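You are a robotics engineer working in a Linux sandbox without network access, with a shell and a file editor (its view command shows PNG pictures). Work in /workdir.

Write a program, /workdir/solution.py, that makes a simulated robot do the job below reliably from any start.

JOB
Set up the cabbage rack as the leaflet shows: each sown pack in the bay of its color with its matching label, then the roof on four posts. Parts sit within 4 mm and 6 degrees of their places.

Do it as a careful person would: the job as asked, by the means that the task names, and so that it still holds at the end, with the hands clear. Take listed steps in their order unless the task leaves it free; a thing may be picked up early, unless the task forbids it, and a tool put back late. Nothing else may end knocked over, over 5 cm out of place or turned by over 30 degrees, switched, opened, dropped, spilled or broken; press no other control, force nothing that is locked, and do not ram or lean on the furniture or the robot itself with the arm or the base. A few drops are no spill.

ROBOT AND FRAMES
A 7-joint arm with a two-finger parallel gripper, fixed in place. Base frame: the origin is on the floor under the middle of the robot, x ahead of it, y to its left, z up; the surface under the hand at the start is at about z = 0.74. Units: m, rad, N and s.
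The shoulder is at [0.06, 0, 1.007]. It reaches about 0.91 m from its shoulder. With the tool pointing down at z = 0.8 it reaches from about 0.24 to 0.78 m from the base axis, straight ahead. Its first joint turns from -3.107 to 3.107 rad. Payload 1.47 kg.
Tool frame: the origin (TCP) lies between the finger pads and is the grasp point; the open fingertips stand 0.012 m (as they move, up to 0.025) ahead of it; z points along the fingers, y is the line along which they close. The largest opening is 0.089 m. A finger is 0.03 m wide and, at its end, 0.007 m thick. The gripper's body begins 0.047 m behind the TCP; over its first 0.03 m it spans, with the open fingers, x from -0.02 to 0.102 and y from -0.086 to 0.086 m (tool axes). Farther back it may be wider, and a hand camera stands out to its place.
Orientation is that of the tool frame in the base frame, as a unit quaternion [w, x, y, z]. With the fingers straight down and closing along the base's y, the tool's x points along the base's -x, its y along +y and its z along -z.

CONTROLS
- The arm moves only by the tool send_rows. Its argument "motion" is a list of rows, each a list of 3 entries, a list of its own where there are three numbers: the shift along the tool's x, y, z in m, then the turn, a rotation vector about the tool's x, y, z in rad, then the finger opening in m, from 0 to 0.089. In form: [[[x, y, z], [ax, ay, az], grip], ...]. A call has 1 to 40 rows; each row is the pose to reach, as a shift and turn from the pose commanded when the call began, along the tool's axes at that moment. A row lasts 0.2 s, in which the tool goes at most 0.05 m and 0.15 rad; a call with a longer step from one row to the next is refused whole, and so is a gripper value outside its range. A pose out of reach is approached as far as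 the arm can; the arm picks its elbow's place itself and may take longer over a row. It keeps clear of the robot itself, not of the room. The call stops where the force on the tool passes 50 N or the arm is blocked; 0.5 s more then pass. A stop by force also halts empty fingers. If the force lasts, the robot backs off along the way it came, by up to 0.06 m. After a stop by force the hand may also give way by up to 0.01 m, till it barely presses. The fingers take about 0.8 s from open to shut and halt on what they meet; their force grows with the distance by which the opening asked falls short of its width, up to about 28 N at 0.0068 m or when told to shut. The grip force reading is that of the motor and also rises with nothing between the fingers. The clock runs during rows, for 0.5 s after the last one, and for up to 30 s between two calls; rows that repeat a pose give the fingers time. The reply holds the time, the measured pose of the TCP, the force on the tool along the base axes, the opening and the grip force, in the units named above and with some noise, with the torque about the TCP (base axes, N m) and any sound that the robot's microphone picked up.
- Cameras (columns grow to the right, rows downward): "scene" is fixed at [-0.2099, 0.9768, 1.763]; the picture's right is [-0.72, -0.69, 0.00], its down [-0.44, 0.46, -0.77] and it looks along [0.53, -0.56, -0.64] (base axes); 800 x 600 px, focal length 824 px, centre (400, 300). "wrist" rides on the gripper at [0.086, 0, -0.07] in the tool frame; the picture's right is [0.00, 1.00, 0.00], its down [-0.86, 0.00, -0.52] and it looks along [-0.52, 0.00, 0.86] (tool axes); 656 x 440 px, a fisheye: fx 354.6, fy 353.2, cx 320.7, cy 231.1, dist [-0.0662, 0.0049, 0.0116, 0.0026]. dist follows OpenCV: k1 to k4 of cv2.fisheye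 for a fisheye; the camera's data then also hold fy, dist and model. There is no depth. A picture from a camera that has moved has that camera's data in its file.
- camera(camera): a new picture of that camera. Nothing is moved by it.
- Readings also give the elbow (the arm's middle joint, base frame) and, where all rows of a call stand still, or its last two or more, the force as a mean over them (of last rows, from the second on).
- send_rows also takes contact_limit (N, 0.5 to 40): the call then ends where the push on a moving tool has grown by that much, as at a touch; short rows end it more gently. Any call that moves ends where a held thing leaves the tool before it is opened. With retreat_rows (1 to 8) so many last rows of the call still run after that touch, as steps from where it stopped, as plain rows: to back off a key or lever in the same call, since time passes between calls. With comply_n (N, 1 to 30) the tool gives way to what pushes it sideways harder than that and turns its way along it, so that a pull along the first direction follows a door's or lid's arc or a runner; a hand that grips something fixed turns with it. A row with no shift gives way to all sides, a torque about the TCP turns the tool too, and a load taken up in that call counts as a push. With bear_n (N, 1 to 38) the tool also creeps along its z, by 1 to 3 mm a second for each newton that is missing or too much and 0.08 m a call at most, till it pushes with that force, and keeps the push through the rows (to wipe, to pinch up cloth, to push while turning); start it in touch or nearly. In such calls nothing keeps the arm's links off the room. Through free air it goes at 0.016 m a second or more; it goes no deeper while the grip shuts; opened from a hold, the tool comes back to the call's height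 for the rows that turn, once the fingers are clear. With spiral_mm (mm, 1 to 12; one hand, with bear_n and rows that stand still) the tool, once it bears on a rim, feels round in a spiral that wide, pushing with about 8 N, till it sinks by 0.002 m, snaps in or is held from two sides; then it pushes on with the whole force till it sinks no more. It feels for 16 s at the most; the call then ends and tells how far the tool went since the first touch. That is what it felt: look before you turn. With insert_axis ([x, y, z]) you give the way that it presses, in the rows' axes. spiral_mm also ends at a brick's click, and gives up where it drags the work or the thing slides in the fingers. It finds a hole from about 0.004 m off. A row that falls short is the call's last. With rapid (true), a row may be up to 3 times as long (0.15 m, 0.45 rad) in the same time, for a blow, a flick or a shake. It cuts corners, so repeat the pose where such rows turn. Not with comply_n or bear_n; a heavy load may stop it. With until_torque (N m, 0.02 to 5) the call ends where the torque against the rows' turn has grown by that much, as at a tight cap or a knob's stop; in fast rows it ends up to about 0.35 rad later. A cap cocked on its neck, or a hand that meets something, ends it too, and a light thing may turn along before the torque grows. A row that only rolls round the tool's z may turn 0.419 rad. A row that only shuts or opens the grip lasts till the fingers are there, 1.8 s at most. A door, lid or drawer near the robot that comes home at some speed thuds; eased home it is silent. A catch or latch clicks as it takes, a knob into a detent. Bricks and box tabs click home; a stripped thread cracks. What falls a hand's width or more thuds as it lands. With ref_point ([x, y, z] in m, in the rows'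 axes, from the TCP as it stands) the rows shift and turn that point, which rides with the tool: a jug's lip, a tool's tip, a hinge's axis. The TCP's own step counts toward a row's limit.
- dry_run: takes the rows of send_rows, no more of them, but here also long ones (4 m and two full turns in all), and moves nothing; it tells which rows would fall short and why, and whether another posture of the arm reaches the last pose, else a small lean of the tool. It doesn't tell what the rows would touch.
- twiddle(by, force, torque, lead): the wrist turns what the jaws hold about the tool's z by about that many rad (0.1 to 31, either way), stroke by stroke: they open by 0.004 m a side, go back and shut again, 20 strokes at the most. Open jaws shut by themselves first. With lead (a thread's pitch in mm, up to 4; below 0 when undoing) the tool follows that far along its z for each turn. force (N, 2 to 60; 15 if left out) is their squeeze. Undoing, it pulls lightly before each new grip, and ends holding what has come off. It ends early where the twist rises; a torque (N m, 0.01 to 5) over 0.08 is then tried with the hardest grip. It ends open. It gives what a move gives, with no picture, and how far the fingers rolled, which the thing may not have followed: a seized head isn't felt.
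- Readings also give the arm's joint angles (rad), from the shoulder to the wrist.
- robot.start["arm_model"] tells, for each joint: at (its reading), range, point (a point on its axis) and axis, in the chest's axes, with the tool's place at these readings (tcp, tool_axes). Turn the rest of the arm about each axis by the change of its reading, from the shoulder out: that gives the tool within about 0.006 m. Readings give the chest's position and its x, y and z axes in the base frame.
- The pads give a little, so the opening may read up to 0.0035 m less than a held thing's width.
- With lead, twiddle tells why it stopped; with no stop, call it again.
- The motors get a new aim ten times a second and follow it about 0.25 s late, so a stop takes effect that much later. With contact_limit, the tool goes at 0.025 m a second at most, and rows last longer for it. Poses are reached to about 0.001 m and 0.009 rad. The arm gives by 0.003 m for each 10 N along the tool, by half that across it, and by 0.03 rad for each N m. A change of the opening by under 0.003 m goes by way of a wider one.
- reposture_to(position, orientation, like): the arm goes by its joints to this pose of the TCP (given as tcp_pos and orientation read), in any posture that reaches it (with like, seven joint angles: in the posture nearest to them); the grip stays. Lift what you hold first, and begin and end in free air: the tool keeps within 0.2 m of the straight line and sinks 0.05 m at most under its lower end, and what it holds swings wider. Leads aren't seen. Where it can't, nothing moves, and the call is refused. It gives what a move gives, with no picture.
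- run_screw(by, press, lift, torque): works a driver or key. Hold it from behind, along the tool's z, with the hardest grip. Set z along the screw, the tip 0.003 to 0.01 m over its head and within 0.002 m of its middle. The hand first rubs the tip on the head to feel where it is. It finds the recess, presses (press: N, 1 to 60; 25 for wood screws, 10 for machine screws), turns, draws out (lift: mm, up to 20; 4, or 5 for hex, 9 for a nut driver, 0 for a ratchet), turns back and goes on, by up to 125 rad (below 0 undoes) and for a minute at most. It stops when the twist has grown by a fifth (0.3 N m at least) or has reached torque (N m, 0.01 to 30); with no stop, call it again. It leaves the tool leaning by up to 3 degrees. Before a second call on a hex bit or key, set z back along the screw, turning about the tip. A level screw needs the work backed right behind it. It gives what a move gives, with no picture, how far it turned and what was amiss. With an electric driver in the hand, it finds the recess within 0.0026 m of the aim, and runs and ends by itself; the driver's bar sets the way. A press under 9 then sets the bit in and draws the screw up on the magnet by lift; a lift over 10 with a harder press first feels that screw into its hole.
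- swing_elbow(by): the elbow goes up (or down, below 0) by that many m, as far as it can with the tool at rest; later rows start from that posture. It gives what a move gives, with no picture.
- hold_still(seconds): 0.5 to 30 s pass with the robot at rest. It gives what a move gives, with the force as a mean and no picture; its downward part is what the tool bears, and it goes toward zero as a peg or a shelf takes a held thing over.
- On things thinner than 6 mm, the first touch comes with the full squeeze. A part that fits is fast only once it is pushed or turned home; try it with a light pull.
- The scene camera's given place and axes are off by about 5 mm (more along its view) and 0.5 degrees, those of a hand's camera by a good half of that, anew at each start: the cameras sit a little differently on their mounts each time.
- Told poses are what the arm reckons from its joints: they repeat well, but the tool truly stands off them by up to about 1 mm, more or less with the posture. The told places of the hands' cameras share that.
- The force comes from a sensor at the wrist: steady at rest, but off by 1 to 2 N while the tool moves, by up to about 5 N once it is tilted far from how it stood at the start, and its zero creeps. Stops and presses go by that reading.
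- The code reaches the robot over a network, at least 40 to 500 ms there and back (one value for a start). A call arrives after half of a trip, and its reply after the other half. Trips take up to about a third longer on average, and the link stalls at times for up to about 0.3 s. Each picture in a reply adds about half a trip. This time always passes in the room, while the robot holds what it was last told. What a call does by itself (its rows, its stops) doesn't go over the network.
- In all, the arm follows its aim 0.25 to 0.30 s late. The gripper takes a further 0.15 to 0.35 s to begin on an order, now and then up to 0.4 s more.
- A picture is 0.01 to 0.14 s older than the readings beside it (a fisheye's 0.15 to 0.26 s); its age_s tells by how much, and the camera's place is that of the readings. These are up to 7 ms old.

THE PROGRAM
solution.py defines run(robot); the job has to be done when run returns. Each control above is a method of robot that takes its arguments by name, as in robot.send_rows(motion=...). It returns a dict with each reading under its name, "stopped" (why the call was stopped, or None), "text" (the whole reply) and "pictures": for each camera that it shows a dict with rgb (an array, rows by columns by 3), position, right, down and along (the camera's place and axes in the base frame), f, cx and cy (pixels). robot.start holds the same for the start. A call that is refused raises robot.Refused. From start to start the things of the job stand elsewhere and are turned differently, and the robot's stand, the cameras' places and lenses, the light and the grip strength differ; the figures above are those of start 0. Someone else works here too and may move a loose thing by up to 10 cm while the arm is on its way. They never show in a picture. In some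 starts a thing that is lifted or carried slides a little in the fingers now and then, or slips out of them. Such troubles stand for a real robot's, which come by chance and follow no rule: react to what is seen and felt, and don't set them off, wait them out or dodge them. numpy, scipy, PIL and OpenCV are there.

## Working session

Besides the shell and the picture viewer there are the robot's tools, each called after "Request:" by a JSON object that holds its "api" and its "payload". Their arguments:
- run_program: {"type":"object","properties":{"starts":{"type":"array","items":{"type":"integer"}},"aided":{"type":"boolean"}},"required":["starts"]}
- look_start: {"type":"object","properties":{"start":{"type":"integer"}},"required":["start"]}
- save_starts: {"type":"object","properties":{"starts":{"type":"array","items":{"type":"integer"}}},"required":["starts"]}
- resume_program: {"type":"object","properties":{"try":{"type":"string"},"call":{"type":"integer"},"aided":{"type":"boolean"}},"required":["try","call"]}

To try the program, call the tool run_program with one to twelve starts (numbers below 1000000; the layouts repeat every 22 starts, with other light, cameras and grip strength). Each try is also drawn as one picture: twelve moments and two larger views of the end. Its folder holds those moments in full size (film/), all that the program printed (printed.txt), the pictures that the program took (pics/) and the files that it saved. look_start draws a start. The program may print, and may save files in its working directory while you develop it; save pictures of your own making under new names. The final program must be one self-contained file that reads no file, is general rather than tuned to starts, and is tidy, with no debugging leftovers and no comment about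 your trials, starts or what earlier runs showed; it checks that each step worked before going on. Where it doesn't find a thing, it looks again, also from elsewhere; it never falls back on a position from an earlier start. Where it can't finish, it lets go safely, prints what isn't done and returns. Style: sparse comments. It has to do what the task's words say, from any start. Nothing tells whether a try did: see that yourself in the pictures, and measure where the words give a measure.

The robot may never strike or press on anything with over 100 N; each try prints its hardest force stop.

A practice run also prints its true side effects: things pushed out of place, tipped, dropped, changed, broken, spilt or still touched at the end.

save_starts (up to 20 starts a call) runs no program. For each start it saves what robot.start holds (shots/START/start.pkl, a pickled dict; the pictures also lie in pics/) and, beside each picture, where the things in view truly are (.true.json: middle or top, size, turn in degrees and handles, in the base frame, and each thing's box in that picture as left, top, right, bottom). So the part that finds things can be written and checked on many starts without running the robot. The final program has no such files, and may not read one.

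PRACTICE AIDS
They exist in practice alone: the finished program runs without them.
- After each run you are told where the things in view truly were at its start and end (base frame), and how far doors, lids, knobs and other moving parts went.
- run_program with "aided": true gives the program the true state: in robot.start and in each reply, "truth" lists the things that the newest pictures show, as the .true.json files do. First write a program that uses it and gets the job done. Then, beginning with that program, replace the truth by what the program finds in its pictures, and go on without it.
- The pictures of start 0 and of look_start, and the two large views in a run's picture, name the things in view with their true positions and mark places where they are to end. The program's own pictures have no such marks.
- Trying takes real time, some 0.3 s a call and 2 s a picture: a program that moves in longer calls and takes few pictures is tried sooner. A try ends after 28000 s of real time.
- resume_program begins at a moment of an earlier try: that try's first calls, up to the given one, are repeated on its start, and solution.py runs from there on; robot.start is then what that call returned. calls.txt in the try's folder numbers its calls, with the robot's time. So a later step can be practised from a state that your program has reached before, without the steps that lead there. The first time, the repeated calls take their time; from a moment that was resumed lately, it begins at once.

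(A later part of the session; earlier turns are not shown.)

```bash
cd /workdir && cat src/p2_arm.py src/p3_job.py
```

```text
# ---------------------------------------------------------------- the arm

FLIP = np.diag([1.0, -1.0, -1.0])
SHOULDER = np.array([0.06, 0.0, 1.007])
UPPER_ARM, FOREARM, FOREARM_KINK, HAND_LENGTH, WRIST_OFFSET = 0.298, 0.351, 0.222, 0.247, 0.076
FOREARM_RADIUS = 0.06
CAMERA_AT = np.array([0.086, 0.0, -0.07])
OPEN = 0.089
SAG = collections.defaultdict(lambda: 0.012, post=0.05)


class Setback(Exception):
    """A step did not work out."""


def tool(heading, lean=0.0, roll=0.0):
    """Tool axes: fingers down and the camera's side toward `heading`, then the fingers leant that way."""
    return turn(heading * UP) @ turn([roll, -lean, 0]) @ FLIP


def tool_angles(R):
    heading = np.arctan2(R[1, 0] + R[0, 1], R[0, 0] - R[1, 1])
    roll, lean, _ = turn_vector(turn(-heading * UP) @ R @ FLIP)
    return np.array([heading, -lean, roll])


def azimuth(point):
    return heading_of(point - SHOULDER)


def radius(point):
    return np.hypot(*(point - SHOULDER)[:2])


def wrist_of(pose):
    return pose.p - HAND_LENGTH * pose.R[:, 2]


def spare_reach(pose):
    """By how much a pose lies within the arm's reach, toward its outer or its inner limit."""
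    v = wrist_of(pose) - SHOULDER
    along = v @ pose.R[:, 2]
    across = np.sqrt(max(v @ v - along ** 2, 0))
    return min(UPPER_ARM + FOREARM - np.hypot(across - WRIST_OFFSET, along), np.hypot(v[0], v[1]) - 0.2)


def forearm(pose):
    """About where the elbow is and the forearm ends, and how far the hand is bent in from its line."""
    z, outward = pose.R[:, 2], heading_vector(azimuth(wrist_of(pose)))
    end = wrist_of(pose) - WRIST_OFFSET * unit(outward - z * (outward @ z))
    far = np.linalg.norm(end - SHOULDER)
    slope = np.arcsin((end[2] - SHOULDER[2]) / far) - np.arccos(min(1, (far ** 2 + FOREARM ** 2 - UPPER_ARM ** 2) / (2 * far * FOREARM)))
    return end - FOREARM * (np.cos(slope) * outward + np.sin(slope) * UP), end, slope - FOREARM_KINK - np.arctan2(z[2], z @ outward)


def wrist_twist(pose):
    """About how far the last joint is from the middle of its range."""
    return wrap(tool_angles(pose.R)[0] - azimuth(wrist_of(pose)))


def comfortable(pose, twist=2.95):
    return spare_reach(pose) > 0.006 and abs(wrist_twist(pose)) < twist and forearm(pose)[2] > -1.0


def within_reach(pose, spare=0.01):
    for _ in range(40):
        if spare_reach(pose) >= spare:
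            break
        outward = heading_vector(azimuth(wrist_of(pose)))
        pose = pose.shifted((0.01 if radius(wrist_of(pose)) < 0.3 else -0.01) * outward)
    return pose


def box_distance(pose, boxes, points):
    """The least distance, up to 0.03 m and below 0 inside, of points from some boxes in a frame."""
    local = np.float32(pose.R.T) @ points.T - np.float32(pose.p @ pose.R)[:, None]
    low, high = np.float32(boxes).transpose(1, 0, 2)[..., None]
    local = local[:, ((local > low.min(axis=0) - 0.03) & (local < high.max(axis=0) + 0.03)).all(axis=0)].copy()
    beyond = np.maximum(low - local, local - high)
    return float((np.sqrt((np.maximum(beyond, 0) ** 2).sum(axis=1)) + np.minimum(beyond.max(axis=1), 0)).min(initial=0.03))


def line_distance(points, start, end):
    along = np.clip((points - start) @ (end - start) / np.sum((end - start) ** 2), 0, 1)
    return np.linalg.norm(points - start - np.outer(along, end - start), axis=1).min(initial=1.0)


def clearance(pose, gap, obstacles):
    """The least distance of the hand and the forearm from the bench and the obstacles, up to 0.03 m."""
    boxes = hand_boxes(gap)
    middle, half = boxes.mean(axis=1), (boxes[:, 1] - boxes[:, 0]) / 2
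    elbow, end, _ = forearm(pose)
    least = min((pose(middle)[:, 2] - half @ np.abs(pose.R[2])).min() - TABLE, end[2] - FOREARM_RADIUS - TABLE)
    high = obstacles[obstacles[:, 2] > min(end[2], elbow[2]) - FOREARM_RADIUS - 0.03]
    return min(least, box_distance(pose, boxes[:8], obstacles), box_distance(pose, boxes[8:], obstacles), line_distance(high, elbow, end) - FOREARM_RADIUS)


def load_clearance(name, pose, obstacles, sag=0.0):
    """The same for a carried part, with some room under it in case that it slides."""
    box = corners_of(SIZES[kind(name)]) - np.outer((sag * max(pose.R[2, 2], 0), 0), UP)
    return min(box_distance(pose, box[None], obstacles), pose(box_corners(box))[:, 2].min() - TABLE)


def hidden_by_arm(pose, point, eye):
    """How far the arm, with the hand at a pose, comes into the line of sight from an eye to a point."""
    sight = np.linspace(point, eye, 50)
    joints = [SHOULDER, *forearm(pose)[:2], wrist_of(pose), pose([0, 0, -0.1])]
    return max(width - line_distance(sight, a, b) for a, b, width in zip(joints, joints[1:], (0.16, 0.16, 0.09, 0.07)))


class Arm:
    def __init__(self, robot):
        self.robot, self.grip = robot, OPEN
        self.read(robot.start)

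    def read(self, reply, aim=None):
        w, x, y, z = reply['orientation']
        self.pose = Pose(reply['tcp_pos'], Rotation.from_quat([x, y, z, w]).as_matrix())
        self.gap, self.joints = reply['finger_gap'], np.array(reply['joint angles'])
        self.force = np.array(reply['ft_force'])
        # Rows count from the commanded pose, which is not told; it is followed here and drawn toward the readings.
        if aim is None or aim.distance(self.pose) > 0.003 or aim.angle(self.pose) > 0.025:
            self.aim = self.pose
        else:
            self.aim = Pose(aim.p + 0.3 * (self.pose.p - aim.p), aim.R @ turn(0.3 * turn_vector(aim.R.T @ self.pose.R)))

    def follow(self, poses, **options):
        """Runs through the poses, one a row; tells whether it got to the end without a stop."""
        for first in range(0, len(poses), 40):
            part = poses[first:first + 40]
            steps = [self.aim.inverse() @ pose for pose in part]
            rows = [[step.p.tolist(), turn_vector(step.R).tolist(), float(self.grip)] for step in steps]
            reply = self.robot.send_rows(motion=rows, **options)
            self.read(reply, None if reply['stopped'] else part[-1])
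            if reply['stopped'] or self.pose.distance(part[-1]) > 0.006 or self.pose.angle(part[-1]) > 0.04:
                'contact_limit' in options and 'as much as was asked' in str(reply['stopped']) or note('   STOP', reply['stopped'], self.pose.p, part[-1].p, self.force, self.gap, self.joints)  # DEV
                return False
        return True

    def route(self, goals, step=0.035, swing=0.12):
        """Rows through the goals, in arcs about the shoulder, with the hand turning the way that the last joint allows."""
        poses, here = [], self.aim
        twist = -self.joints[6] + wrap(wrist_twist(here) + self.joints[6])
        for goal in goals:
            before, after = (np.r_[radius(pose.p), pose.p[2], azimuth(pose.p), tool_angles(pose.R)] for pose in (here, goal))
            change = np.r_[after[:2] - before[:2], wrap(after[2:] - before[2:])]
            twist += change[3] - wrap(azimuth(wrist_of(goal)) - azimuth(wrist_of(here)))
            if abs(twist) > np.pi + 0.3 or (abs(twist) > np.pi and abs(change[3]) > 0.6):
                change[3] += wrap(twist) - twist
                twist = wrap(twist)
            length = np.linalg.norm([*change[:2], change[2] * max(before[0], after[0])])
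            count = int(np.ceil(max(length / step, np.abs(change[3:]).sum() / swing, 1e-6)))
            for r, z, side, *angles in before + np.outer(np.arange(1, count + 1) / count, change):
                poses.append(Pose([*(SHOULDER + r * heading_vector(side))[:2], z], tool(*angles)))
            here = goal
        return poses

    def move(self, *goals, step=0.035):
        poses = self.route(goals, step)
        if not self.follow(poses + 2 * poses[-1:]):
            raise Setback('the arm was stopped on its way')

    def shift(self, by, step=0.02):
        self.move(self.aim.shifted(by), step=step)

    def feel(self, by, limit, step=0.005):
        """Shifts slowly and stops at a touch; tells whether it touched."""
        return not self.follow(self.route([self.aim.shifted(by)], step), contact_limit=limit)

        if opening != self.grip:
            self.grip = opening
            self.follow(3 * [self.aim])

    def settle(self):
        self.read(self.robot.hold_still(seconds=0.5), self.aim)

    @property
    def wound_up(self):
        return abs(self.joints[2]) > 0.8 or abs(self.joints[4]) > 1.5 or self.joints[5] < -0.2

    def pose_at(self, joints):
        model = self.robot.start['arm_model']
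        pose = Pose(model['tcp'], np.transpose(model['tool_axes']))
        for change, point, axis in list(zip(joints - model['at'], np.array(model['point']), np.array(model['axis'])))[::-1]:
            pose = Pose(point, turn(change * axis)) @ pose.shifted(-point)
        return pose.shifted(SHOULDER[2] * UP)

    def unwind(self):
        """Brings the elbow up and the wrist straight, in hops if the wrist is bent over backward; for free air only."""
        easy = [azimuth(self.pose.p), 0.1, 0.0, 1.4, 0.0, 1.6, 0.0]
        for joints in np.linspace(self.joints, easy, 4 if self.joints[5] < 0 else 2)[1:]:
            pose = self.pose_at(joints)
            x, y, z, w = Rotation.from_matrix(pose.R).as_quat()
            self.read(self.robot.reposture_to(position=pose.p.tolist(), orientation=[w, x, y, z], like=joints.tolist()))
            note('   reposture', self.joints)  # DEV


# ---------------------------------------------------------------- the bench

Hold = collections.namedtuple('Hold', 'name pose grip')
NOTHING = np.zeros((0, 3))


class Bench:
    """What is known of the things on the bench, and the looks and moves that keep clear of them."""

    def __init__(self, robot):
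        self.robot, self.arm = robot, Arm(robot)
        self.grey, self.fix, self.ground = None, np.zeros(6), None
        self.at, self.bays, self.lost, self.fallen = {}, {}, {}, set()
        self.held, self.misses = None, 0
        self.on = {name: (block, Pose([x, 0, BLOCK_FLOOR]))
                   for block, names, seats in (('post block', POSTS, POST_SEATS), ('label block', LABELS, LABEL_SEATS))
                   for name, x in zip(names, seats)}

    def riders(self, name):
        direct = [rider for rider, (carrier, _) in self.on.items() if carrier == name]
        return direct + [further for rider in direct for further in self.riders(rider)]

    def place(self, name, pose):
        """Notes a thing's pose, and with it that of all that it carries."""
        self.at[name] = pose
        if name in self.on:
            self.on[name] = self.on[name][0], self.at[self.on[name][0]].inverse() @ pose
        for rider, (carrier, where) in list(self.on.items()):
            if carrier == name:
                self.place(rider, pose @ where)

    def forget(self, name):
        self.on.pop(name, None)
        self.fallen.discard(name)
        return self.at.pop(name)

    def holes(self):
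        """Which post stands in which hole of the rack."""
        return {post: np.hypot(*(HOLES - self.on[post][1].p[:2]).T).argmin() for post in self.riders('rack') if post in POSTS}

    def model(self, name):
        riders = self.riders(name)
        if name == 'post block':
            return post_block_model([POSTS.index(post) for post in riders])
        if name == 'label block':
            return label_block_model()
        if name == 'rack':
            packs = [pack for pack in PACKS if pack in riders]
            model = rack_model([self.bays[pack] for pack in packs], self.holes().values())
            for pack in packs:
                model.include(pack_model(colour_of(pack)), self.on[pack][1], 0.25)
        elif name in PACKS + LABELS:
            model = (pack_model if name in PACKS else label_model)(colour_of(name))
        else:
            model = roof_model() if name == 'roof' else post_model()
        if name in ['rack'] + self.riders('rack') and name != 'roof':
            model.solids = [(self.at[name].inverse() @ self.at[rider], SIZES[kind(rider)]) for rider in self.riders('rack')]
        return model

    def obstacles(self, without=None):
        shapes = [pose(SHAPES[kind(name)]) for name, pose in self.at.items() if name != without]
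        return np.asfortranarray(np.vstack([NOTHING] + shapes), np.float32)

    def room(self, pose, obstacles):
        least = clearance(pose, self.arm.gap, obstacles)
        if self.held:
            least = min(least, load_clearance(self.held.name, pose @ self.held.pose, obstacles, SAG[kind(self.held.name)]))
        return least

    @property
    def load(self):
        return self.arm.pose @ self.held.pose

    def travel(self, goal):
        """Takes the hand and its load to a pose by the lowest way that is clear."""
        arm, obstacles = self.arm, self.obstacles()
        start = arm.aim
        ends = [self.room(pose, obstacles) for pose in (start, goal)]
        high, best = max(start.p[2], goal.p[2]), None
        for height, inward in [(None, 0)] + [(high + up, inward) for up in (0, 0.03, 0.06, 0.1, 0.15, 0.22) for inward in (0, 0.08)]:
            goals = [goal]
            if height is not None:
                over = [within_reach(pose.shifted((height - pose.p[2]) * UP), min(0.01, spare_reach(pose))) for pose in (start, goal)]
                drawn = [within_reach(pose.shifted(-inward * heading_vector(azimuth(pose.p)))) for pose in over]
                goals = [over[0], *(drawn if inward else []), over[1], goal]
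            poses = arm.route(goals, 0.015, 0.12)
            merit = min(spare_reach(pose) for pose in poses) - min(0.004, spare_reach(start), spare_reach(goal)) + 1e-4
            for pose in poses:
                if best is not None and merit < best[0]:
                    break
                wanted = min(0.012, *[end - 0.001 + 0.15 * np.hypot(*(pose.p - at.p)[:2]) for end, at in zip(ends, (start, goal))])
                merit = min(merit, self.room(pose, obstacles) - wanted)
            if best is None or merit > best[0]:
                best = merit, goals
            if merit >= 0:
                break
        if best[0] < 0: note('   tight way', best[0], ends, goal.p)  # DEV
        if best[0] < -0.008 or ends[1] < 0.001:
            raise Setback('no clear way')
        arm.move(*best[1])

    def go_up(self):
        """Takes the hand up into free air; there a wrist or an elbow that has wound up is set right."""
        arm, side = self.arm, azimuth(self.arm.aim.p)
        high = Pose(SHOULDER + 0.5 * heading_vector(side) + 0.13 * UP, tool(side))
        if arm.wound_up:
            with contextlib.suppress(Setback):
                self.travel(within_reach(Pose(high.p, arm.aim.R)))
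            if arm.pose.p[2] > 1.0:
                return arm.unwind()
        self.travel(high)

    def limber_up(self):
        if self.arm.wound_up and (self.misses or not self.held):
            self.go_up()

    def look(self):
        picture = self.robot.camera(camera='wrist')['pictures']['wrist']
        return View(picture, self.grey, self.fix, self.arm.pose, self.arm.gap)

    def without_load(self, view):
        if self.held:
            view.cover(self.load(SHAPES[kind(self.held.name)]))
        return view

    def look_at(self, point, height, back=0.0, heading=None):
        """A picture of a point from about `height` above it and `back` before it, or as near to that as can be."""
        heading = azimuth(point) if heading is None else heading
        self.limber_up()
        obstacles, options = self.obstacles(), []
        for further, higher, off in itertools.product(span(-0.24, 0.28, 0.04), (0, 0.04, 0.1, -0.04, 0.16), (0, -10, -20, 10)):
            eye = point + (height + higher) * UP - (back + further) * heading_vector(heading)
            R = tool(heading, np.arctan2(back + further, height + higher) + (24 + off) * DEG)
            options.append((abs(further) + max(higher, -2 * higher) + 0.002 * abs(off), Pose(eye - R @ CAMERA_AT, R)))
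        for _, pose in sorted(options, key=lambda option: option[0]):
            if spare_reach(pose) > 0.015 and comfortable(pose) and forearm(pose)[2] > 0.25 and self.room(pose, obstacles) > 0.02:
                self.travel(pose)
                return self.without_load(self.look())
        raise Setback('no place to look from')

    def taken(self, name):
        others = ['rack', 'roof'] + (['post block', 'label block'] if 'block' in name else [])
        return [(self.at[other], SIZES[other]) for other in others if other in self.at and other != name and other not in self.on]

    def spot(self, name, view, centre, within):
        """Searches a picture for a thing that stands on the bench; gives the best pose and a score, over 1 if sure."""
        model = self.model(name)
        pose, score = search(view, model, centre, within, taken=self.taken(name))
        pose, quality = fit([view], model, pose)
        sure = score > 0.5 and quality > 0.5 and agreement(view, model, pose) > 0.72
        return self.facing(name, pose), sure + 0.6 * score + 0.3 * quality

    def facing(self, name, pose):
        """Of the two ways that a two-sided thing can be read, the one known before, else that of the rack."""
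        like = self.at.get(name, self.at.get('rack'))
        if name in PACKS or name == 'rack' or like is None or pose.R[:, 0] @ like.R[:, 0] >= 0:
            return pose
        return pose @ Pose(np.zeros(3), turn(np.pi * UP))

    def measure(self, name, view):
        """Updates a thing's pose from a picture, also if it has been moved; tells whether it was seen."""
        model, known = self.model(name), self.at[name]
        near, _ = search(view, model, known.p, 0.03, known.yaw + np.arange(-12, 13, 3) * DEG)
        fits = [fit([view], model, start) for start in (known, near)]
        scores = [(quality, agreement(view, model, pose)) for pose, quality in fits]
        best = int(sum(scores[1]) > sum(scores[0]) + 0.03)
        pose, (quality, score) = fits[best][0], scores[best]
        note('   measure', name, best, quality, score, (pose.p - known.p) * 1000, wrap(pose.yaw - known.yaw) / DEG, off_truth(name, pose))  # DEV
        if quality < 0.52 or score < (0.72 if name in PACKS else 0.55) or pose.distance(known) > 0.006:
            pose, score = self.spot(name, view, known.p, 0.16)
            note('   searched', name, score, (pose.p - known.p) * 1000)  # DEV
            if score < 1:
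                return False
        self.place(name, pose)
        return True

    def glance(self, view, but=None):
        """Measures anew all that stands loose and is well in sight."""
        for name in STANDING:
            if name in self.at and name != but and name not in self.on and name not in self.fallen:
                top = self.at[name](outline(*np.array(SIZES[kind(name)][:2]) / 2, SIZES[kind(name)][2], 0.02))
                if view.sees(top).all() and np.linalg.norm(top - view.camera.p, axis=1).max() < 0.45:
                    self.measure(name, view)

    def sweeps(self):
        middle = azimuth(self.at['rack'].p if 'rack' in self.at else self.arm.pose.p)
        return [(middle + side * DEG, 0.42) for side in (0, 38, -34, 20, -20, 60, -55, 85, -80) if abs(middle + side * DEG) < 1.7]

    def look_out(self, heading, out):
        """A picture from high up, and the place on the bench that it is aimed at."""
        self.travel(Pose(SHOULDER + out * heading_vector(heading) + 0.1 * UP, tool(heading, 40 * DEG)))
        return self.without_load(self.look()), SHOULDER + (out + 0.13) * heading_vector(heading)

    def survey(self, names):
        """Sweeps the bench from above till the named things are found; gives the picture that shows each best."""
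        found = {name: (0.0, None, None) for name in names}
        sweeps, followed = self.sweeps(), set()
        for count in range(len(sweeps) + len(names)):
            doubtful = [name for name in names if found[name][0] < (1.65 if count < 5 else 1)]
            hints = [name for name in doubtful if name not in followed and count >= 3]
            if hints:
                followed.add(hints[0])
                heading, out = azimuth(found[hints[0]][1].p), np.clip(radius(found[hints[0]][1].p) - 0.15, 0.42, 0.66)
            elif doubtful and sweeps:
                heading, out = sweeps.pop(0)
            else:
                break
            view, centre = self.look_out(heading, out)
            for name in names:
                pose, score = self.spot(name, view, centre, 0.42)
                if score > found[name][0]:
                    found[name] = score, pose, view
                    if score > 1:
                        self.place(name, pose)
            note('survey', heading / DEG, out, *['%s %.2f' % (n[:3], f[0]) for n, f in found.items()])  # DEV
        missing = [name for name in names if found[name][0] < 1]
        if missing:
            raise Setback('not found: ' + ', '.join(missing))
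        return {name: found[name][2] for name in names}

    def locate(self, name, height=0.26):
        """Looks at a thing from close by; if it is not there, from higher up and then all over the bench."""
        for rise in (0, 0.14, None):
            if rise is None:
                self.survey([name])
            view = self.look_at(self.at[name].p + 0.04 * UP, height + (rise or 0))
            if self.measure(name, view):
                return view
        raise Setback(name + ' not found')

    def for_finding(self, name, view, decoys=()):
        """The view, told of all else that is known to be in it."""
        tags = self.at['rack'](lattice(span(-0.145, 0.145, 0.005), (-0.078, -0.07, -0.062), (0.028, 0.036, 0.044)))
        things = [(points, (0, 0)) for points in (tags, *decoys)]
        for other, pose in self.at.items():
            alike = np.array([colour_of(other) == colour_of(name) or {other, name} <= set(POSTS), kind(other) == kind(name)])
            if other != name:
                things.append((pose(SHAPES[kind(other)]), 0.5 * ~alike * (other != 'leaflet')))
        view.expect(things)
        return view

    def on_ground(self, points):
        """Whether points lie over the part of the bench that things stood on at first."""
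        return all(cv2.pointPolygonTest(self.ground, tuple(map(float, point[:2])), False) >= 0 for point in points)

    def tag(self, bay):
        return self.at['rack'](lattice((bay - 2) * BAY_PITCH + span(-0.018, 0.018, 0.006), -0.068, RACK_SIZE[2]))

    def hunt(self, name, guesses):
        """The pose of a part that has got away, and whether it has fallen; looks near where it was last, then all over."""
        hint, height = np.r_[self.lost[name](centre_of(name))[:2], TABLE], 0.36 if name in POSTS + ['roof'] else 0.27
        self.arm.set_grip(OPEN)
        decoys, seat = [], guesses[0]

        def find(views, centre, within):
            views, relief = [self.for_finding(name, view, decoys) for view in views], relief_of(self.obstacles(), self.ground)
            pose, likeness = find_anyhow(name, views, centre, within, relief, [self.lost[name], *guesses])
            note('   hunted' if len(views) > 1 else '   hunt', name, likeness, pose(centre_of(name)), pose.R[2], off_truth(name, pose))  # DEV
            return pose, likeness

        for sweep in [None] + self.sweeps()[:7]:
            view, centre = self.look_out(*sweep) if sweep else (self.look_at(hint, height + 0.08), hint)
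            within = 0.36 if sweep else 0.25
            if name in STANDING:
                pose, score = self.spot(name, view, centre, within)
                if score > 1:
                    return pose, False
            pose, likeness = find([view], centre, within)
            if likeness > 0.22:
                centre, guesses = np.r_[pose(centre_of(name))[:2], min(pose(centre_of(name))[2], TABLE + 0.05)], [pose, *guesses]
                aside = 0.09 * heading_vector(azimuth(centre) + np.pi / 2)
                views = [self.look_at(centre + k * aside, height, back, azimuth(centre)) for k, back in ((-1, -0.03), (0, 0.11), (1, -0.03))]
                for view in views:
                    self.glance(view)
                pose, likeness = find(views, centre, 0.12)
                if likeness > (0.18 if pose.distance(seat) < 0.004 else 0.35):
                    return pose, True
                decoys.append(guesses.pop(0)(SHAPES[kind(name)]))
        raise Setback('the %s is not to be found' % name)

    def get_to_know(self):
        """Finds everything, and the hand camera's true place on its mount."""
        arm = self.arm
        self.grey = bench_grey(self.robot.start['pictures']['wrist']['rgb'])
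        first = View(self.robot.start['pictures']['wrist'], self.grey, self.fix, arm.pose, arm.gap)
        pose, score = self.spot('rack', first, arm.pose.p, 0.5)
        arm.move(within_reach(Pose([*arm.pose.p[:2], 1.1], arm.aim.R)))
        if score < 1:
            self.survey(['rack'])
        else:
            self.at['rack'] = pose
        views = self.survey(STANDING)
        rack = self.at['rack']
        view = self.look_at(rack([0, 0.04, 0.04]), 0.4)
        if not self.measure('rack', view):
            view = self.locate('rack', 0.4)
        self.at['leaflet'] = find_leaflet(view, self.at['rack'])
        self.calibrate(view)
        for name in STANDING[1:]:
            views[name].correct(self.fix)
            pose, score = self.spot(name, views[name], self.at[name].p, 0.04)
            if score > 1:
                self.place(name, pose)
        self.ground = cv2.convexHull(np.vstack([self.at[name](SHAPES[kind(name)])[:, :2] for name in STANDING]).astype(np.float32))

    def calibrate(self, overview):
        rack, model, views = self.at['rack'], self.model('rack'), [overview]
        back = rack.yaw + np.pi / 2
        for heading, lean, height in ((90, 0, 0.25), (0, 0, 0.17), (-90, 0, 0.25), (0, 30, 0.17)):
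            self.travel(within_reach(Pose(rack([0, -0.03, height]), tool(back + heading * DEG, lean * DEG)), 0.03))
            views.append(self.look())
        fix = self.fix.copy()
        pose, quality = fit(views, model, rack, reach=0.008, fix=fix)
        note('calibrated', fix * 1000, quality, off_truth('rack', pose))  # DEV
        if quality < 0.7:
            raise Setback('the pictures of the rack do not agree')
        self.fix, self.at['rack'] = fix, pose
        self.bays = match_colours([overview, views[-1]], [self.tag(bay) for bay in range(5)], PACKS)


def match_colours(views, places, names):
    """Which of the places, each a set of points, shows the colour of which part."""
    shares = np.nan_to_num([[[view.share(colour_of(name), points) for points in places] for name in names] for view in views]).max(axis=0)
    rows = range(len(names))
    order = max(itertools.permutations(rows), key=lambda order: shares[rows, order].sum())
    note('   colours', order, shares[rows, order])  # DEV
    if shares[rows, order].min() < 0.06:
        raise Setback('the colours could not be told')
    return dict(zip(names, order))
```

```bash
cd /workdir && cat src/p3z_plan.py src/dev.py
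```

```text
# ---------------------------------------------------------------- grasps

# A grip: the lines along which the fingers may close, the width there, the opening asked for, and places for the pads.
Grip = collections.namedtuple('Grip', 'axes width squeeze points')
GRIPS = {'pack': [Grip((X, -X), 0.042, 0.0, lattice(0, (0, -0.02, 0.02, -0.034, 0.034, -0.046, 0.046), 0.045)),
                  Grip((UP, -UP), 0.058, 0.0, lattice(0, (-0.0205, 0.0205, -0.046, 0.046), 0.029))],
         'label': [Grip((Y, -Y), 0.002, 0.0, lattice(0, 0, (0.062, 0.075, 0.088, 0.04, 0.02))),
                   Grip((X, -X), 0.022, 0.016, lattice(0, 0, (0.08, 0.088, 0.07, 0.055, 0.04, 0.025)))],
         'post': [Grip(circle(1, 0, 24), 0.016, 0.0, lattice(0, 0, (0.152, 0.166, 0.135, 0.115, 0.09, 0.06)))],
         'roof': [Grip((X, -X), 0.02, 0.0, lattice(0, (0, -0.03, 0.03), 0.0265))]}

# A socket: how deep a part goes in, the turns that fit, where the part waits before it, and the touch that stops it.
Socket = collections.namedtuple('Socket', 'depth turns before rim touch')
SOCKETS = {'pack': Socket(0.03, (0,), 0.0, 4, 5), 'label': Socket(0.036, (0, 180), 0.043, 4, 3),
           'post': Socket(0.03, range(0, 360, 15), 0.022, 12, 8), 'roof': Socket(0.021, (0, 180), 0.0, 6, 6)}
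Grasp = collections.namedtuple('Grasp', 'name hand grip width touch askew')
LET_GO = collections.defaultdict(float, label=0.015, post=0.006)
HOVER, LIFT, PAD, OVER_FLOOR = 0.026, 0.046, 0.012, 0.005


def backed(hand, by):
    return hand.shifted(-by * hand.R[:, 2])


def lean_of(R):
    return np.arctan2(R[2, 0], -R[2, 2])


def held_blind(name, inhand):
    """Whether the hand's camera sees only a bare wall of a held pack, which tells nothing of its pose."""
    return name in PACKS and inhand.local(CAMERA_AT)[2] < PACK_SIZE[2] + 0.015


def grasps(name, pose, up, seating):
    """Grasps on a part, best first, that leave the hand above it when its direction `up` is turned upward."""
    what, options = kind(name), []
    surface, righting = pose(SHAPES[what]), turn_between(pose.R @ up, UP)
    liked = 16 * DEG if what == 'post' else 0
    for grip in GRIPS[what]:
        places = [((y / 0.012) ** 2 or 1.5 * k, pose((x, y, z))) for k, (x, y, z) in enumerate(grip.points)]
        slants = range(-42, 43, 6) if what == 'pack' and not seating else (0,)
        for axis in (pose.R @ axis for axis in grip.axes if abs(axis @ up) < 0.6 and abs(pose.R[2] @ axis) < 0.75):
            level = [unit(axis * (1, 1, 0))] if what == 'label' and not seating and abs(axis[2]) > 0.1 else []
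            for y, lean, slant in itertools.product([axis] + level, range(-68, 69, 4), slants):
                down = unit(y * y[2] - UP)
                R = np.array([np.cross(y, down), y, down]).T @ turn(lean * DEG * Y) @ turn(slant * DEG * X)
                later, askew = righting @ R, round(np.arccos(min(1, R[:, 1] @ axis)) / DEG)
                if max(R[2, 2], later[2, 2]) < -0.37:
                    twist = abs(wrap(heading_of(R[:, 0]) - azimuth(pose.p)))
                    cost = 0.15 * np.hypot(lean_of(R) - liked, lean_of(later) - liked) + 0.04 * twist + 0.3 * abs(y[2])
                    cost += 0.5 * max(0, -lean_of(later)) * (what == 'label' and pose.tilt > 1)
                    options += [(cost / DEG + askew + worse, R, grip, point, askew) for worse, point in places]
    for _, R, grip, point, askew in sorted(options, key=lambda option: option[0]):
        tip, width = fingertip(grip.width), grip.width
        hand = Pose(point - (tip - PAD) * R[:, 2], R)
        if spare_reach(hand) < -0.01:
            continue
        points = hand.local(surface)
        if askew:
            between = points[(abs(points[:, 0]) < 0.016) & (points[:, 2] < tip), 1]
            hand, width = hand.shifted((between.max() + between.min()) / 2 * R[:, 1]), np.ptp(between)
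            grip = grip._replace(squeeze=grip.squeeze * width / grip.width)
        floor = surface[np.hypot(*(surface - point)[:, :2].T) < 0.03, 2].min()
        if seating and what == 'pack' and pose.tilt < 20 * DEG:
            floor += SOCKETS[what].depth - 0.002
        floor += 0.0095 * (what == 'roof')
        rise = floor + OVER_FLOOR - hand(lattice((-0.016, 0.016), 0, tip))[:, 2].min()
        # Fingertips that stand flat on the bench ride up over a label; their corners catch it.
        if width < OPEN - 0.008 and (what != 'label' or rise < 0.006 or abs(lean_of(R)) > 10 * DEG):
            yield Grasp(name, hand.shifted(max(rise, 0) * UP), grip, width, rise > 0 and name in LABELS + POSTS, askew > 0)


def access(hand, width, obstacles, surface=NOTHING):
    """The room that there is to come to a grasp or to leave it, and the opening for that."""
    best = (-1.0, OPEN)
    for play in (0.024, 0.017, 0.011, 0.0055) if clearance(hand, width, obstacles) > 0.0015 else ():
        opening = min(OPEN, width + play)
        if play / 2 > best[0] and clearance(hand, opening, surface) > 0.001:
            rooms = [clearance(backed(hand, by), opening, obstacles) for by in (0, 0.02, 0.045, 0.075)]
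            best = max(best, (min((opening - width) / 2, *rooms), opening))
    return best


def standoff(hand, surface):
    """How far back the hand is well clear of a part."""
    return next((by for by in np.arange(0.04, 0.11, 0.01) if clearance(backed(hand, by), 0.0, surface) > 0.018), 0.11)


def resting(name, inhand, up, point, heading):
    """The pose in which a held part rests on the bench at a point, with the hand turned to a heading."""
    R = turn_between(up, UP)
    R = turn((heading - tool_angles(R @ inhand.R.T)[0]) * UP) @ R
    return on_bench(name, Pose(point - R @ centre_of(name), R))


def nearest_rests(ups, upward):
    return sorted((up for up in ups if up @ upward > -0.3), key=lambda up: -up @ upward)[:2]


class Planner(Bench):
    """Chooses how to take a part and where to bring it: stage 0 is its seat, the others are the groups of RESTS."""

    def __init__(self, robot):
        super().__init__(robot)
        self.failed = []

    def seat(self, name):
        """What carries a part in the end, and the part's pose there."""
        if name in LABELS:
            carrier, where = colour_of(name) + ' pack', [0, SLOT_Y, SLOT_FLOOR]
        elif name in PACKS:
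            carrier, where = 'rack', [(self.bays[name] - 2) * BAY_PITCH, 0, RACK_FLOOR]
        elif name in POSTS:
            holes = self.holes()
            carrier, where = 'rack', [*HOLES[holes[name] if name in holes else min({0, 1, 2, 3} - set(holes.values()))], RACK_FLOOR]
        else:
            carrier, where = 'rack', [0, 0, RACK_FLOOR + POST_SHAFT]
        return carrier, self.at[carrier] @ Pose(where)

    def way_in(self, name, inhand, width, obstacles, like):
        """The seat, turned to suit a hand that now has the pose `like`, if the hand can bring the part there."""
        if held_blind(name, inhand):
            return None
        socket, seat = SOCKETS[kind(name)], self.seat(name)[1]
        seats = [Pose(seat.p, seat.R @ turn(angle * DEG * UP)) for angle in socket.turns]
        options = [(wrist_twist(seat @ inhand.inverse()), seat) for seat in seats]
        now = wrist_twist(like)
        for _, seat in sorted(options, key=lambda option: abs(option[0]) + 0.5 * abs(option[0] - now))[:11]:
            hand = seat @ inhand.inverse()
            over = hand.shifted((socket.depth + HOVER) * UP)
            twist = np.pi if hand.R[:, 2] @ heading_vector(azimuth(hand.p)) > 0.55 else 2.3
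            if (comfortable(hand, twist) and comfortable(over, twist) and clearance(over, width, obstacles) > 0.008
                    and access(hand, width, obstacles)[0] > 0):
                return seat

    def can_take(self, grasp, pose, obstacles, room):
        """The opening for a grasp, if the hand can get there and lift the part."""
        hand = grasp.hand
        if (comfortable(hand) and comfortable(hand.shifted(LIFT * UP)) and comfortable(backed(hand, 0.07))
                and not any(hand.distance(other) < 0.012 and hand.angle(other) < 10 * DEG for other in self.failed)):
            left, opening = access(hand, grasp.width, obstacles, pose(SHAPES[kind(grasp.name)]))
            if left > room and clearance(hand.shifted(LIFT / 2 * UP), grasp.width, obstacles) > 0.001:
                return opening

    def plan(self, name, pose, stage, room, seconds=2.5):
        """The best grasp from which a part at that pose can be brought to a stage."""
        obstacles = self.obstacles(name)
        for up in nearest_rests(RESTS[kind(name)][stage - 1], pose.R[2]) if stage else [UP]:
            for grasp in timely(grasps(name, pose, up, stage == 0), seconds):
                inhand = grasp.hand.inverse() @ pose
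                if not comfortable(grasp.hand) or clearance(grasp.hand, grasp.width, NOTHING) < room:
                    continue
                if stage:
                    hand = resting(name, inhand, up, SHOULDER + 0.55 * X, np.pi / 3) @ inhand.inverse()
                    if not comfortable(hand) or clearance(hand, grasp.width, NOTHING) < 0.004 - LET_GO[kind(name)]:
                        continue
                if self.can_take(grasp, pose, obstacles, room) and (stage or self.way_in(name, inhand, grasp.width, obstacles, grasp.hand)):
                    return grasp

    def choose(self, names):
        """The grasp on one of the parts that brings it farthest."""
        for stage, room, name in itertools.product(range(4), (0.004, 0.002), names):
            grasp = stage <= len(RESTS[kind(name)]) and self.plan(name, self.at[name], stage, room)
            if grasp:
                note('   plan', name, stage, room, self.at[name].local(grasp.hand.p) * 1000, tool_angles(grasp.hand.R) / DEG, grasp.width, grasp.touch)  # DEV
                return grasp

    def free_place(self):
        """Where to set the held part down, in a way that lets the next grasp bring it farther if there is one."""
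        name, inhand, _ = self.held
        obstacles, here, shape = self.obstacles(), self.load.p, SHAPES[kind(name)][::7]
        around = cKDTree(obstacles[:, :2])
        points = [SHOULDER + r * heading_vector(side * DEG) for r in (0.4, 0.46, 0.52, 0.58, 0.64) for side in range(-80, 81, 5)]
        options = [(point, twist) for point in points if self.on_ground([point]) and around.query(point[:2])[0] > 0.035
                   for twist in range(-165, 166, 15)]
        options.sort(key=lambda option: np.hypot(*(option[0] - here)[:2]) + 0.001 * abs(option[1]))
        for stage, ups in enumerate(RESTS[kind(name)] + [[self.load.R[2]]], 1):
            for up, (room, foresee) in itertools.product(nearest_rests(ups, -inhand.R[2])[:1], ((0.03, True), (0.012, True), (0.012, False))):
                misses = collections.Counter()
                for point, twist in timely(options, 12):
                    if misses[twist] > 1:
                        continue
                    place = resting(name, inhand, up, point, azimuth(point) + twist * DEG)
                    short = max(0, -0.002 - clearance(place @ inhand.inverse(), self.arm.gap, NOTHING))
                    hand = (place @ inhand.inverse()).shifted((0.004 + short) * UP)
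                    if short > LET_GO[kind(name)]:
                        break
                    if (comfortable(hand) and comfortable(hand.shifted(HOVER * UP)) and around.query(place(shape)[:, :2])[0].min() > room
                            and self.on_ground(place(shape[::5])) and access(hand, self.arm.gap, obstacles)[0] > 0.002):
                        if not foresee or any(self.plan(name, place, earlier, 0.004, 0.6) for earlier in range(min(stage, len(RESTS[kind(name)])))):
                            note('   free place', stage, room, foresee, twist, place.p)  # DEV
                            return place
                        misses[twist] += 1
        raise Setback('no free place for the ' + name)

    def apart(self, name, other):
        return box_distance(self.at[other], corners_of(SIZES[kind(other)])[None], self.at[name](SHAPES[kind(name)]))

    def ways_out(self, name):
        """Shifts that would bring a part into the open, best first, each with how far under its top to push it."""
        pose, obstacles = self.at[name], self.obstacles(name)
        surface = pose(SHAPES[kind(name)])
        walls = cKDTree(obstacles[obstacles[:, 2] > surface[:, 2].min() + 0.005, :2])

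        def freedom(by):
            return np.minimum(walls.query((surface[::5] + by)[:, :2])[0], 0.04).mean()

        def depth(by):
            return min(box_distance(self.at[other], corners_of(SIZES[kind(other)])[None], surface + by) for other in STANDING
                       if other != name and other in self.at)

        def merit(by):
            hemmed = min(0, *(freedom(share * by) - min(freedom(0), 0.03) for share in (0.25, 0.5, 0.75)))
            jammed = min(0, *(depth(share * by) - min(depth(0), 0) + 0.003 for share in (0.25, 0.5, 1)))
            remote = max(0, abs(radius(pose(centre_of(name)) + by) - 0.52) - 0.12)
            return freedom(by) + 5 * hemmed + 20 * jammed - 0.3 * remote - 0.08 * np.linalg.norm(by)

        far = self.apart(name, 'roof') > 0.01
        shifts = sorted([*circle(0.045, 0, 12), *circle(0.11, 0, 12 * far)], key=lambda by: -merit(by))[:4]
        ways = list(itertools.product(shifts, (0.03, 0.011, 0)))
        if name in PACKS and 25 * DEG < pose.tilt < 70 * DEG and abs(pose.R[2, 0]) > abs(pose.R[2, 1]):
            # A pack that is wedged in a bay comes out over the wall that it leans on.
            ways.insert(0, (0.028 * unit(pose.R[:, 2] * (1, 1, 0)), 0))
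        return ways

    def plan_nudge(self, name):
        """The hand's pose with shut fingers behind a part or else on top of it, whether it is on top, and the shift."""
        pose, obstacles = self.at[name], self.obstacles(name)
        surface = pose(SHAPES[kind(name)])
        lengthwise = (surface - pose(centre_of(name))) @ pose.R[:, np.argmax(SIZES[kind(name)])]
        for (by, depth), along in itertools.product(self.ways_out(name), (0, 0.02, -0.02, 0.04, -0.04)):
            section = surface[abs(lengthwise - along) < 0.005]
            top = section[:, 2].max()
            point = np.r_[section[section[:, 2] > top - 0.004, :2].mean(axis=0), top - depth]
            if depth and point[2] < section[:, 2].min() + 0.004:
                continue
            for lean, roll, twist in itertools.product((0, 20, 40), (0, 15, -15), (0, 30, -30, 60, -60, 90, -90)):
                R = tool(azimuth(point) + twist * DEG, lean * DEG, roll * DEG)
                hands = (Pose(point - R @ (-0.014 * np.sign(lean), 0, fingertip(0)) - back * unit(by), R) for back in span(0, 0.1, 0.006))
                hand = next((hand for hand in hands if not depth or min(
                    clearance(hand.shifted(up * UP), 0.0, surface) for up in (0.001, 0.015)) > 0.004), None)
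                if hand and not any(hand.distance(other) < 0.012 for other in self.failed):
                    way = (hand.shifted(shift + 0.006 * (not depth) * UP) for shift in (0 * by, by / 2, by, 0.04 * UP))
                    if all(comfortable(at) and clearance(at, 0.0, obstacles) > 0.003 for at in way):
                        return hand, not depth, by
        raise Setback('the %s cannot be got at' % name)




import pickle, traceback, time
_LOG, _TRUTH, _NOTES, _T = [], [], [], [0]
def _fmt(v):
    if isinstance(v, np.ndarray): return '[' + ' '.join(('%.3f' if np.abs(v).max(initial=0) < 1.2 and len(v) == 3 and abs(v[2]) > .7 and False else '%.3g') % x for x in np.round(v, 4).ravel()) + ']'
    if isinstance(v, (float, np.floating)): return '%.3g' % v
    if isinstance(v, list) and v and isinstance(v[0], float): return _fmt(np.array(v))
    return str(v)[:220]
def note(*a):
    _NOTES.append('%d %.0fs ' % (len(_LOG) + _N0[0], _T[0]) + ' '.join(_fmt(v) for v in a))
def off_truth(name, pose):
    full, h = {'rack': ('rack base', .02), 'roof': ('rack roof', .017), 'post': ('roof post', .103), 'post block': ('post block', .02), 'label block': ('label block', .018),
               'pack': (colour_of(name) + ' cell pack', .029), 'label': (colour_of(name) + ' stake label', .05)}[kind(name)]
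    c = pose([0, 0, h]); T = [t for t in _TRUTH if t['name'] == full]
    if not T: return ''
    t = min(T, key=lambda t: np.linalg.norm(c - t['centre']))
    return 'T[%.1f %.1f %.1f y%.1f t%d]' % (*((c - t['centre']) * 1000), wrap(2 * (pose.yaw - t['yaw'] * DEG)) / 2 / DEG, t['tilt']) + ('' if abs(pose.tilt / DEG - t['tilt']) < 1.5 else '!tilt%.0f' % (pose.tilt / DEG))
_STATES, _RESUME = [], None
def _src(v):
    if isinstance(v, Pose): return 'Pose(%s, %s)' % (_src(v.p), _src(v.R))
    if isinstance(v, np.ndarray): return 'np.array(%r, "%s")' % (v.tolist(), v.dtype)
    if hasattr(v, '_fields'): return type(v).__name__ + '(' + ', '.join(map(_src, v)) + ')'
    if isinstance(v, dict): return '{' + ', '.join(_src(k) + ': ' + _src(x) for k, x in v.items()) + '}'
    if isinstance(v, (list, tuple, set)): return type(v).__name__ + '([' + ', '.join(map(_src, v)) + '])'
    return repr(v.item() if isinstance(v, np.generic) else v)
def checkpoint(job, *what):
    note('STEP', *what)
    _STATES.append('%d %s' % (len(_LOG) + _N0[0], _src([{k: v for k, v in o.__dict__.items() if k not in ('robot', 'arm')} for o in (job, job.arm)])))
def restore(job):
    if _RESUME: job.__dict__.update(_RESUME[0]); job.arm.__dict__.update(_RESUME[1])
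_N0 = [0]
_DROPS = {}
_ARMED = []
def sabotage(job):
    # _DROPS: {kind or name: [rows after the lift begins, or None], ...}, one entry for each first lift
    name = job.held.name; plan = _DROPS.get(kind(name), []); _ARMED.clear()
    if name not in _DROPS.setdefault('seen', []) and plan:
        _DROPS['seen'].append(name); k = plan.pop(0)
        if k is not None: _ARMED[:] = [k, job.arm.gap + .012]
def _plan_drops(robot):
    if not _SABOTAGE: return
    rng = np.random.default_rng(int(robot.start['pictures']['wrist']['rgb'].astype(int).sum()) + _SEED if 'wrist' in robot.start.get('pictures', {}) else _SEED)
    for what, (of, count) in _SABOTAGE.items():
        plan = [None] * of
        for k in rng.choice(of, int(count + rng.random()), replace=False): plan[k] = int(rng.integers(*_ROWS))
        _DROPS[what] = plan
    note('DROPS', _DROPS)
_SABOTAGE, _SEED, _ROWS = {}, 0, (5, 26)
class _Spy:
    def __init__(s, robot): s._r = robot; s.start = robot.start; s.Refused = robot.Refused
    def __getattr__(s, name):
        f = getattr(s._r, name)
        def call(**kw):
            if time.time() - _LIMIT[2] > _LIMIT[0] or len(_LOG) > _LIMIT[1]: _late()
            if _ARMED and name == 'send_rows':
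                rows = kw['motion']; k = _ARMED[0]; _ARMED[0] -= len(rows)
                if 'contact_limit' in kw: _ARMED.clear()
                elif k < len(rows):
                    wide = _ARMED[1]; _ARMED.clear(); note('SABOTAGE row', k, 'of', len(rows))
                    call(motion=rows[:max(k - 1, 0)] + [[r[0], r[1], wide] for r in rows[max(k - 1, 0):k + 3]])
                    r = call(motion=3 * [[[0, 0, 0], [0, 0, 0], rows[0][2]]]); return {**r, 'stopped': 'sabotage'}
            r = f(**kw); c = dict(r); _T[0] = r.get('t', _T[0])
            if r.get('truth'): _TRUTH[:] = r['truth'] if isinstance(r['truth'], list) else r['truth']['things']
            c['pictures'] = {k: {**p, 'rgb': cv2.imencode('.png', p['rgb'])[1]} for k, p in r.get('pictures', {}).items()}
            _LOG.append((name, kw, c))
            if any('sound' in k or 'heard' in k for k in r): note('   SOUND', [v for k, v in r.items() if 'sound' in k or 'heard' in k])
            return r
        return call
_run = run
class _Late(BaseException): pass
_LIMIT = [2300, 900]; PATIENCE = 30
def _late(*a): raise _Late('out of time')
def run(robot):
    t0 = time.process_time(); _LIMIT.append(time.time())
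    try:
        import signal; signal.signal(signal.SIGALRM, _late); signal.alarm(_LIMIT[0] + 60)
    except Exception as e: note('no alarm', e)
    try:
        _plan_drops(robot); _run(_Spy(robot))
    except (Exception, _Late) as e:
        _LIMIT[:2] = 1e9, 1e9
        note('CRASH', repr(e), [(f.name, f.lineno) for f in traceback.extract_tb(e.__traceback__)][3:]); print('CRASH', repr(e)); open('crash.txt', 'w').write(traceback.format_exc())
        _Spy(robot).camera(camera='wrist'); _Spy(robot).camera(camera='scene')
    finally:
        try: signal.alarm(0)
        except Exception: pass
        import resource; note('rss', resource.getrusage(0).ru_maxrss // 1024, 'real', time.time() - _LIMIT[2])
        note('cpu', time.process_time() - t0)
        pickle.dump((robot.start, _LOG), open('log.pkl', 'wb')); open('states.txt', 'w').write('\n'.join(_STATES)); open('notes.txt', 'w').write('\n'.join(_NOTES) + '\n')
```

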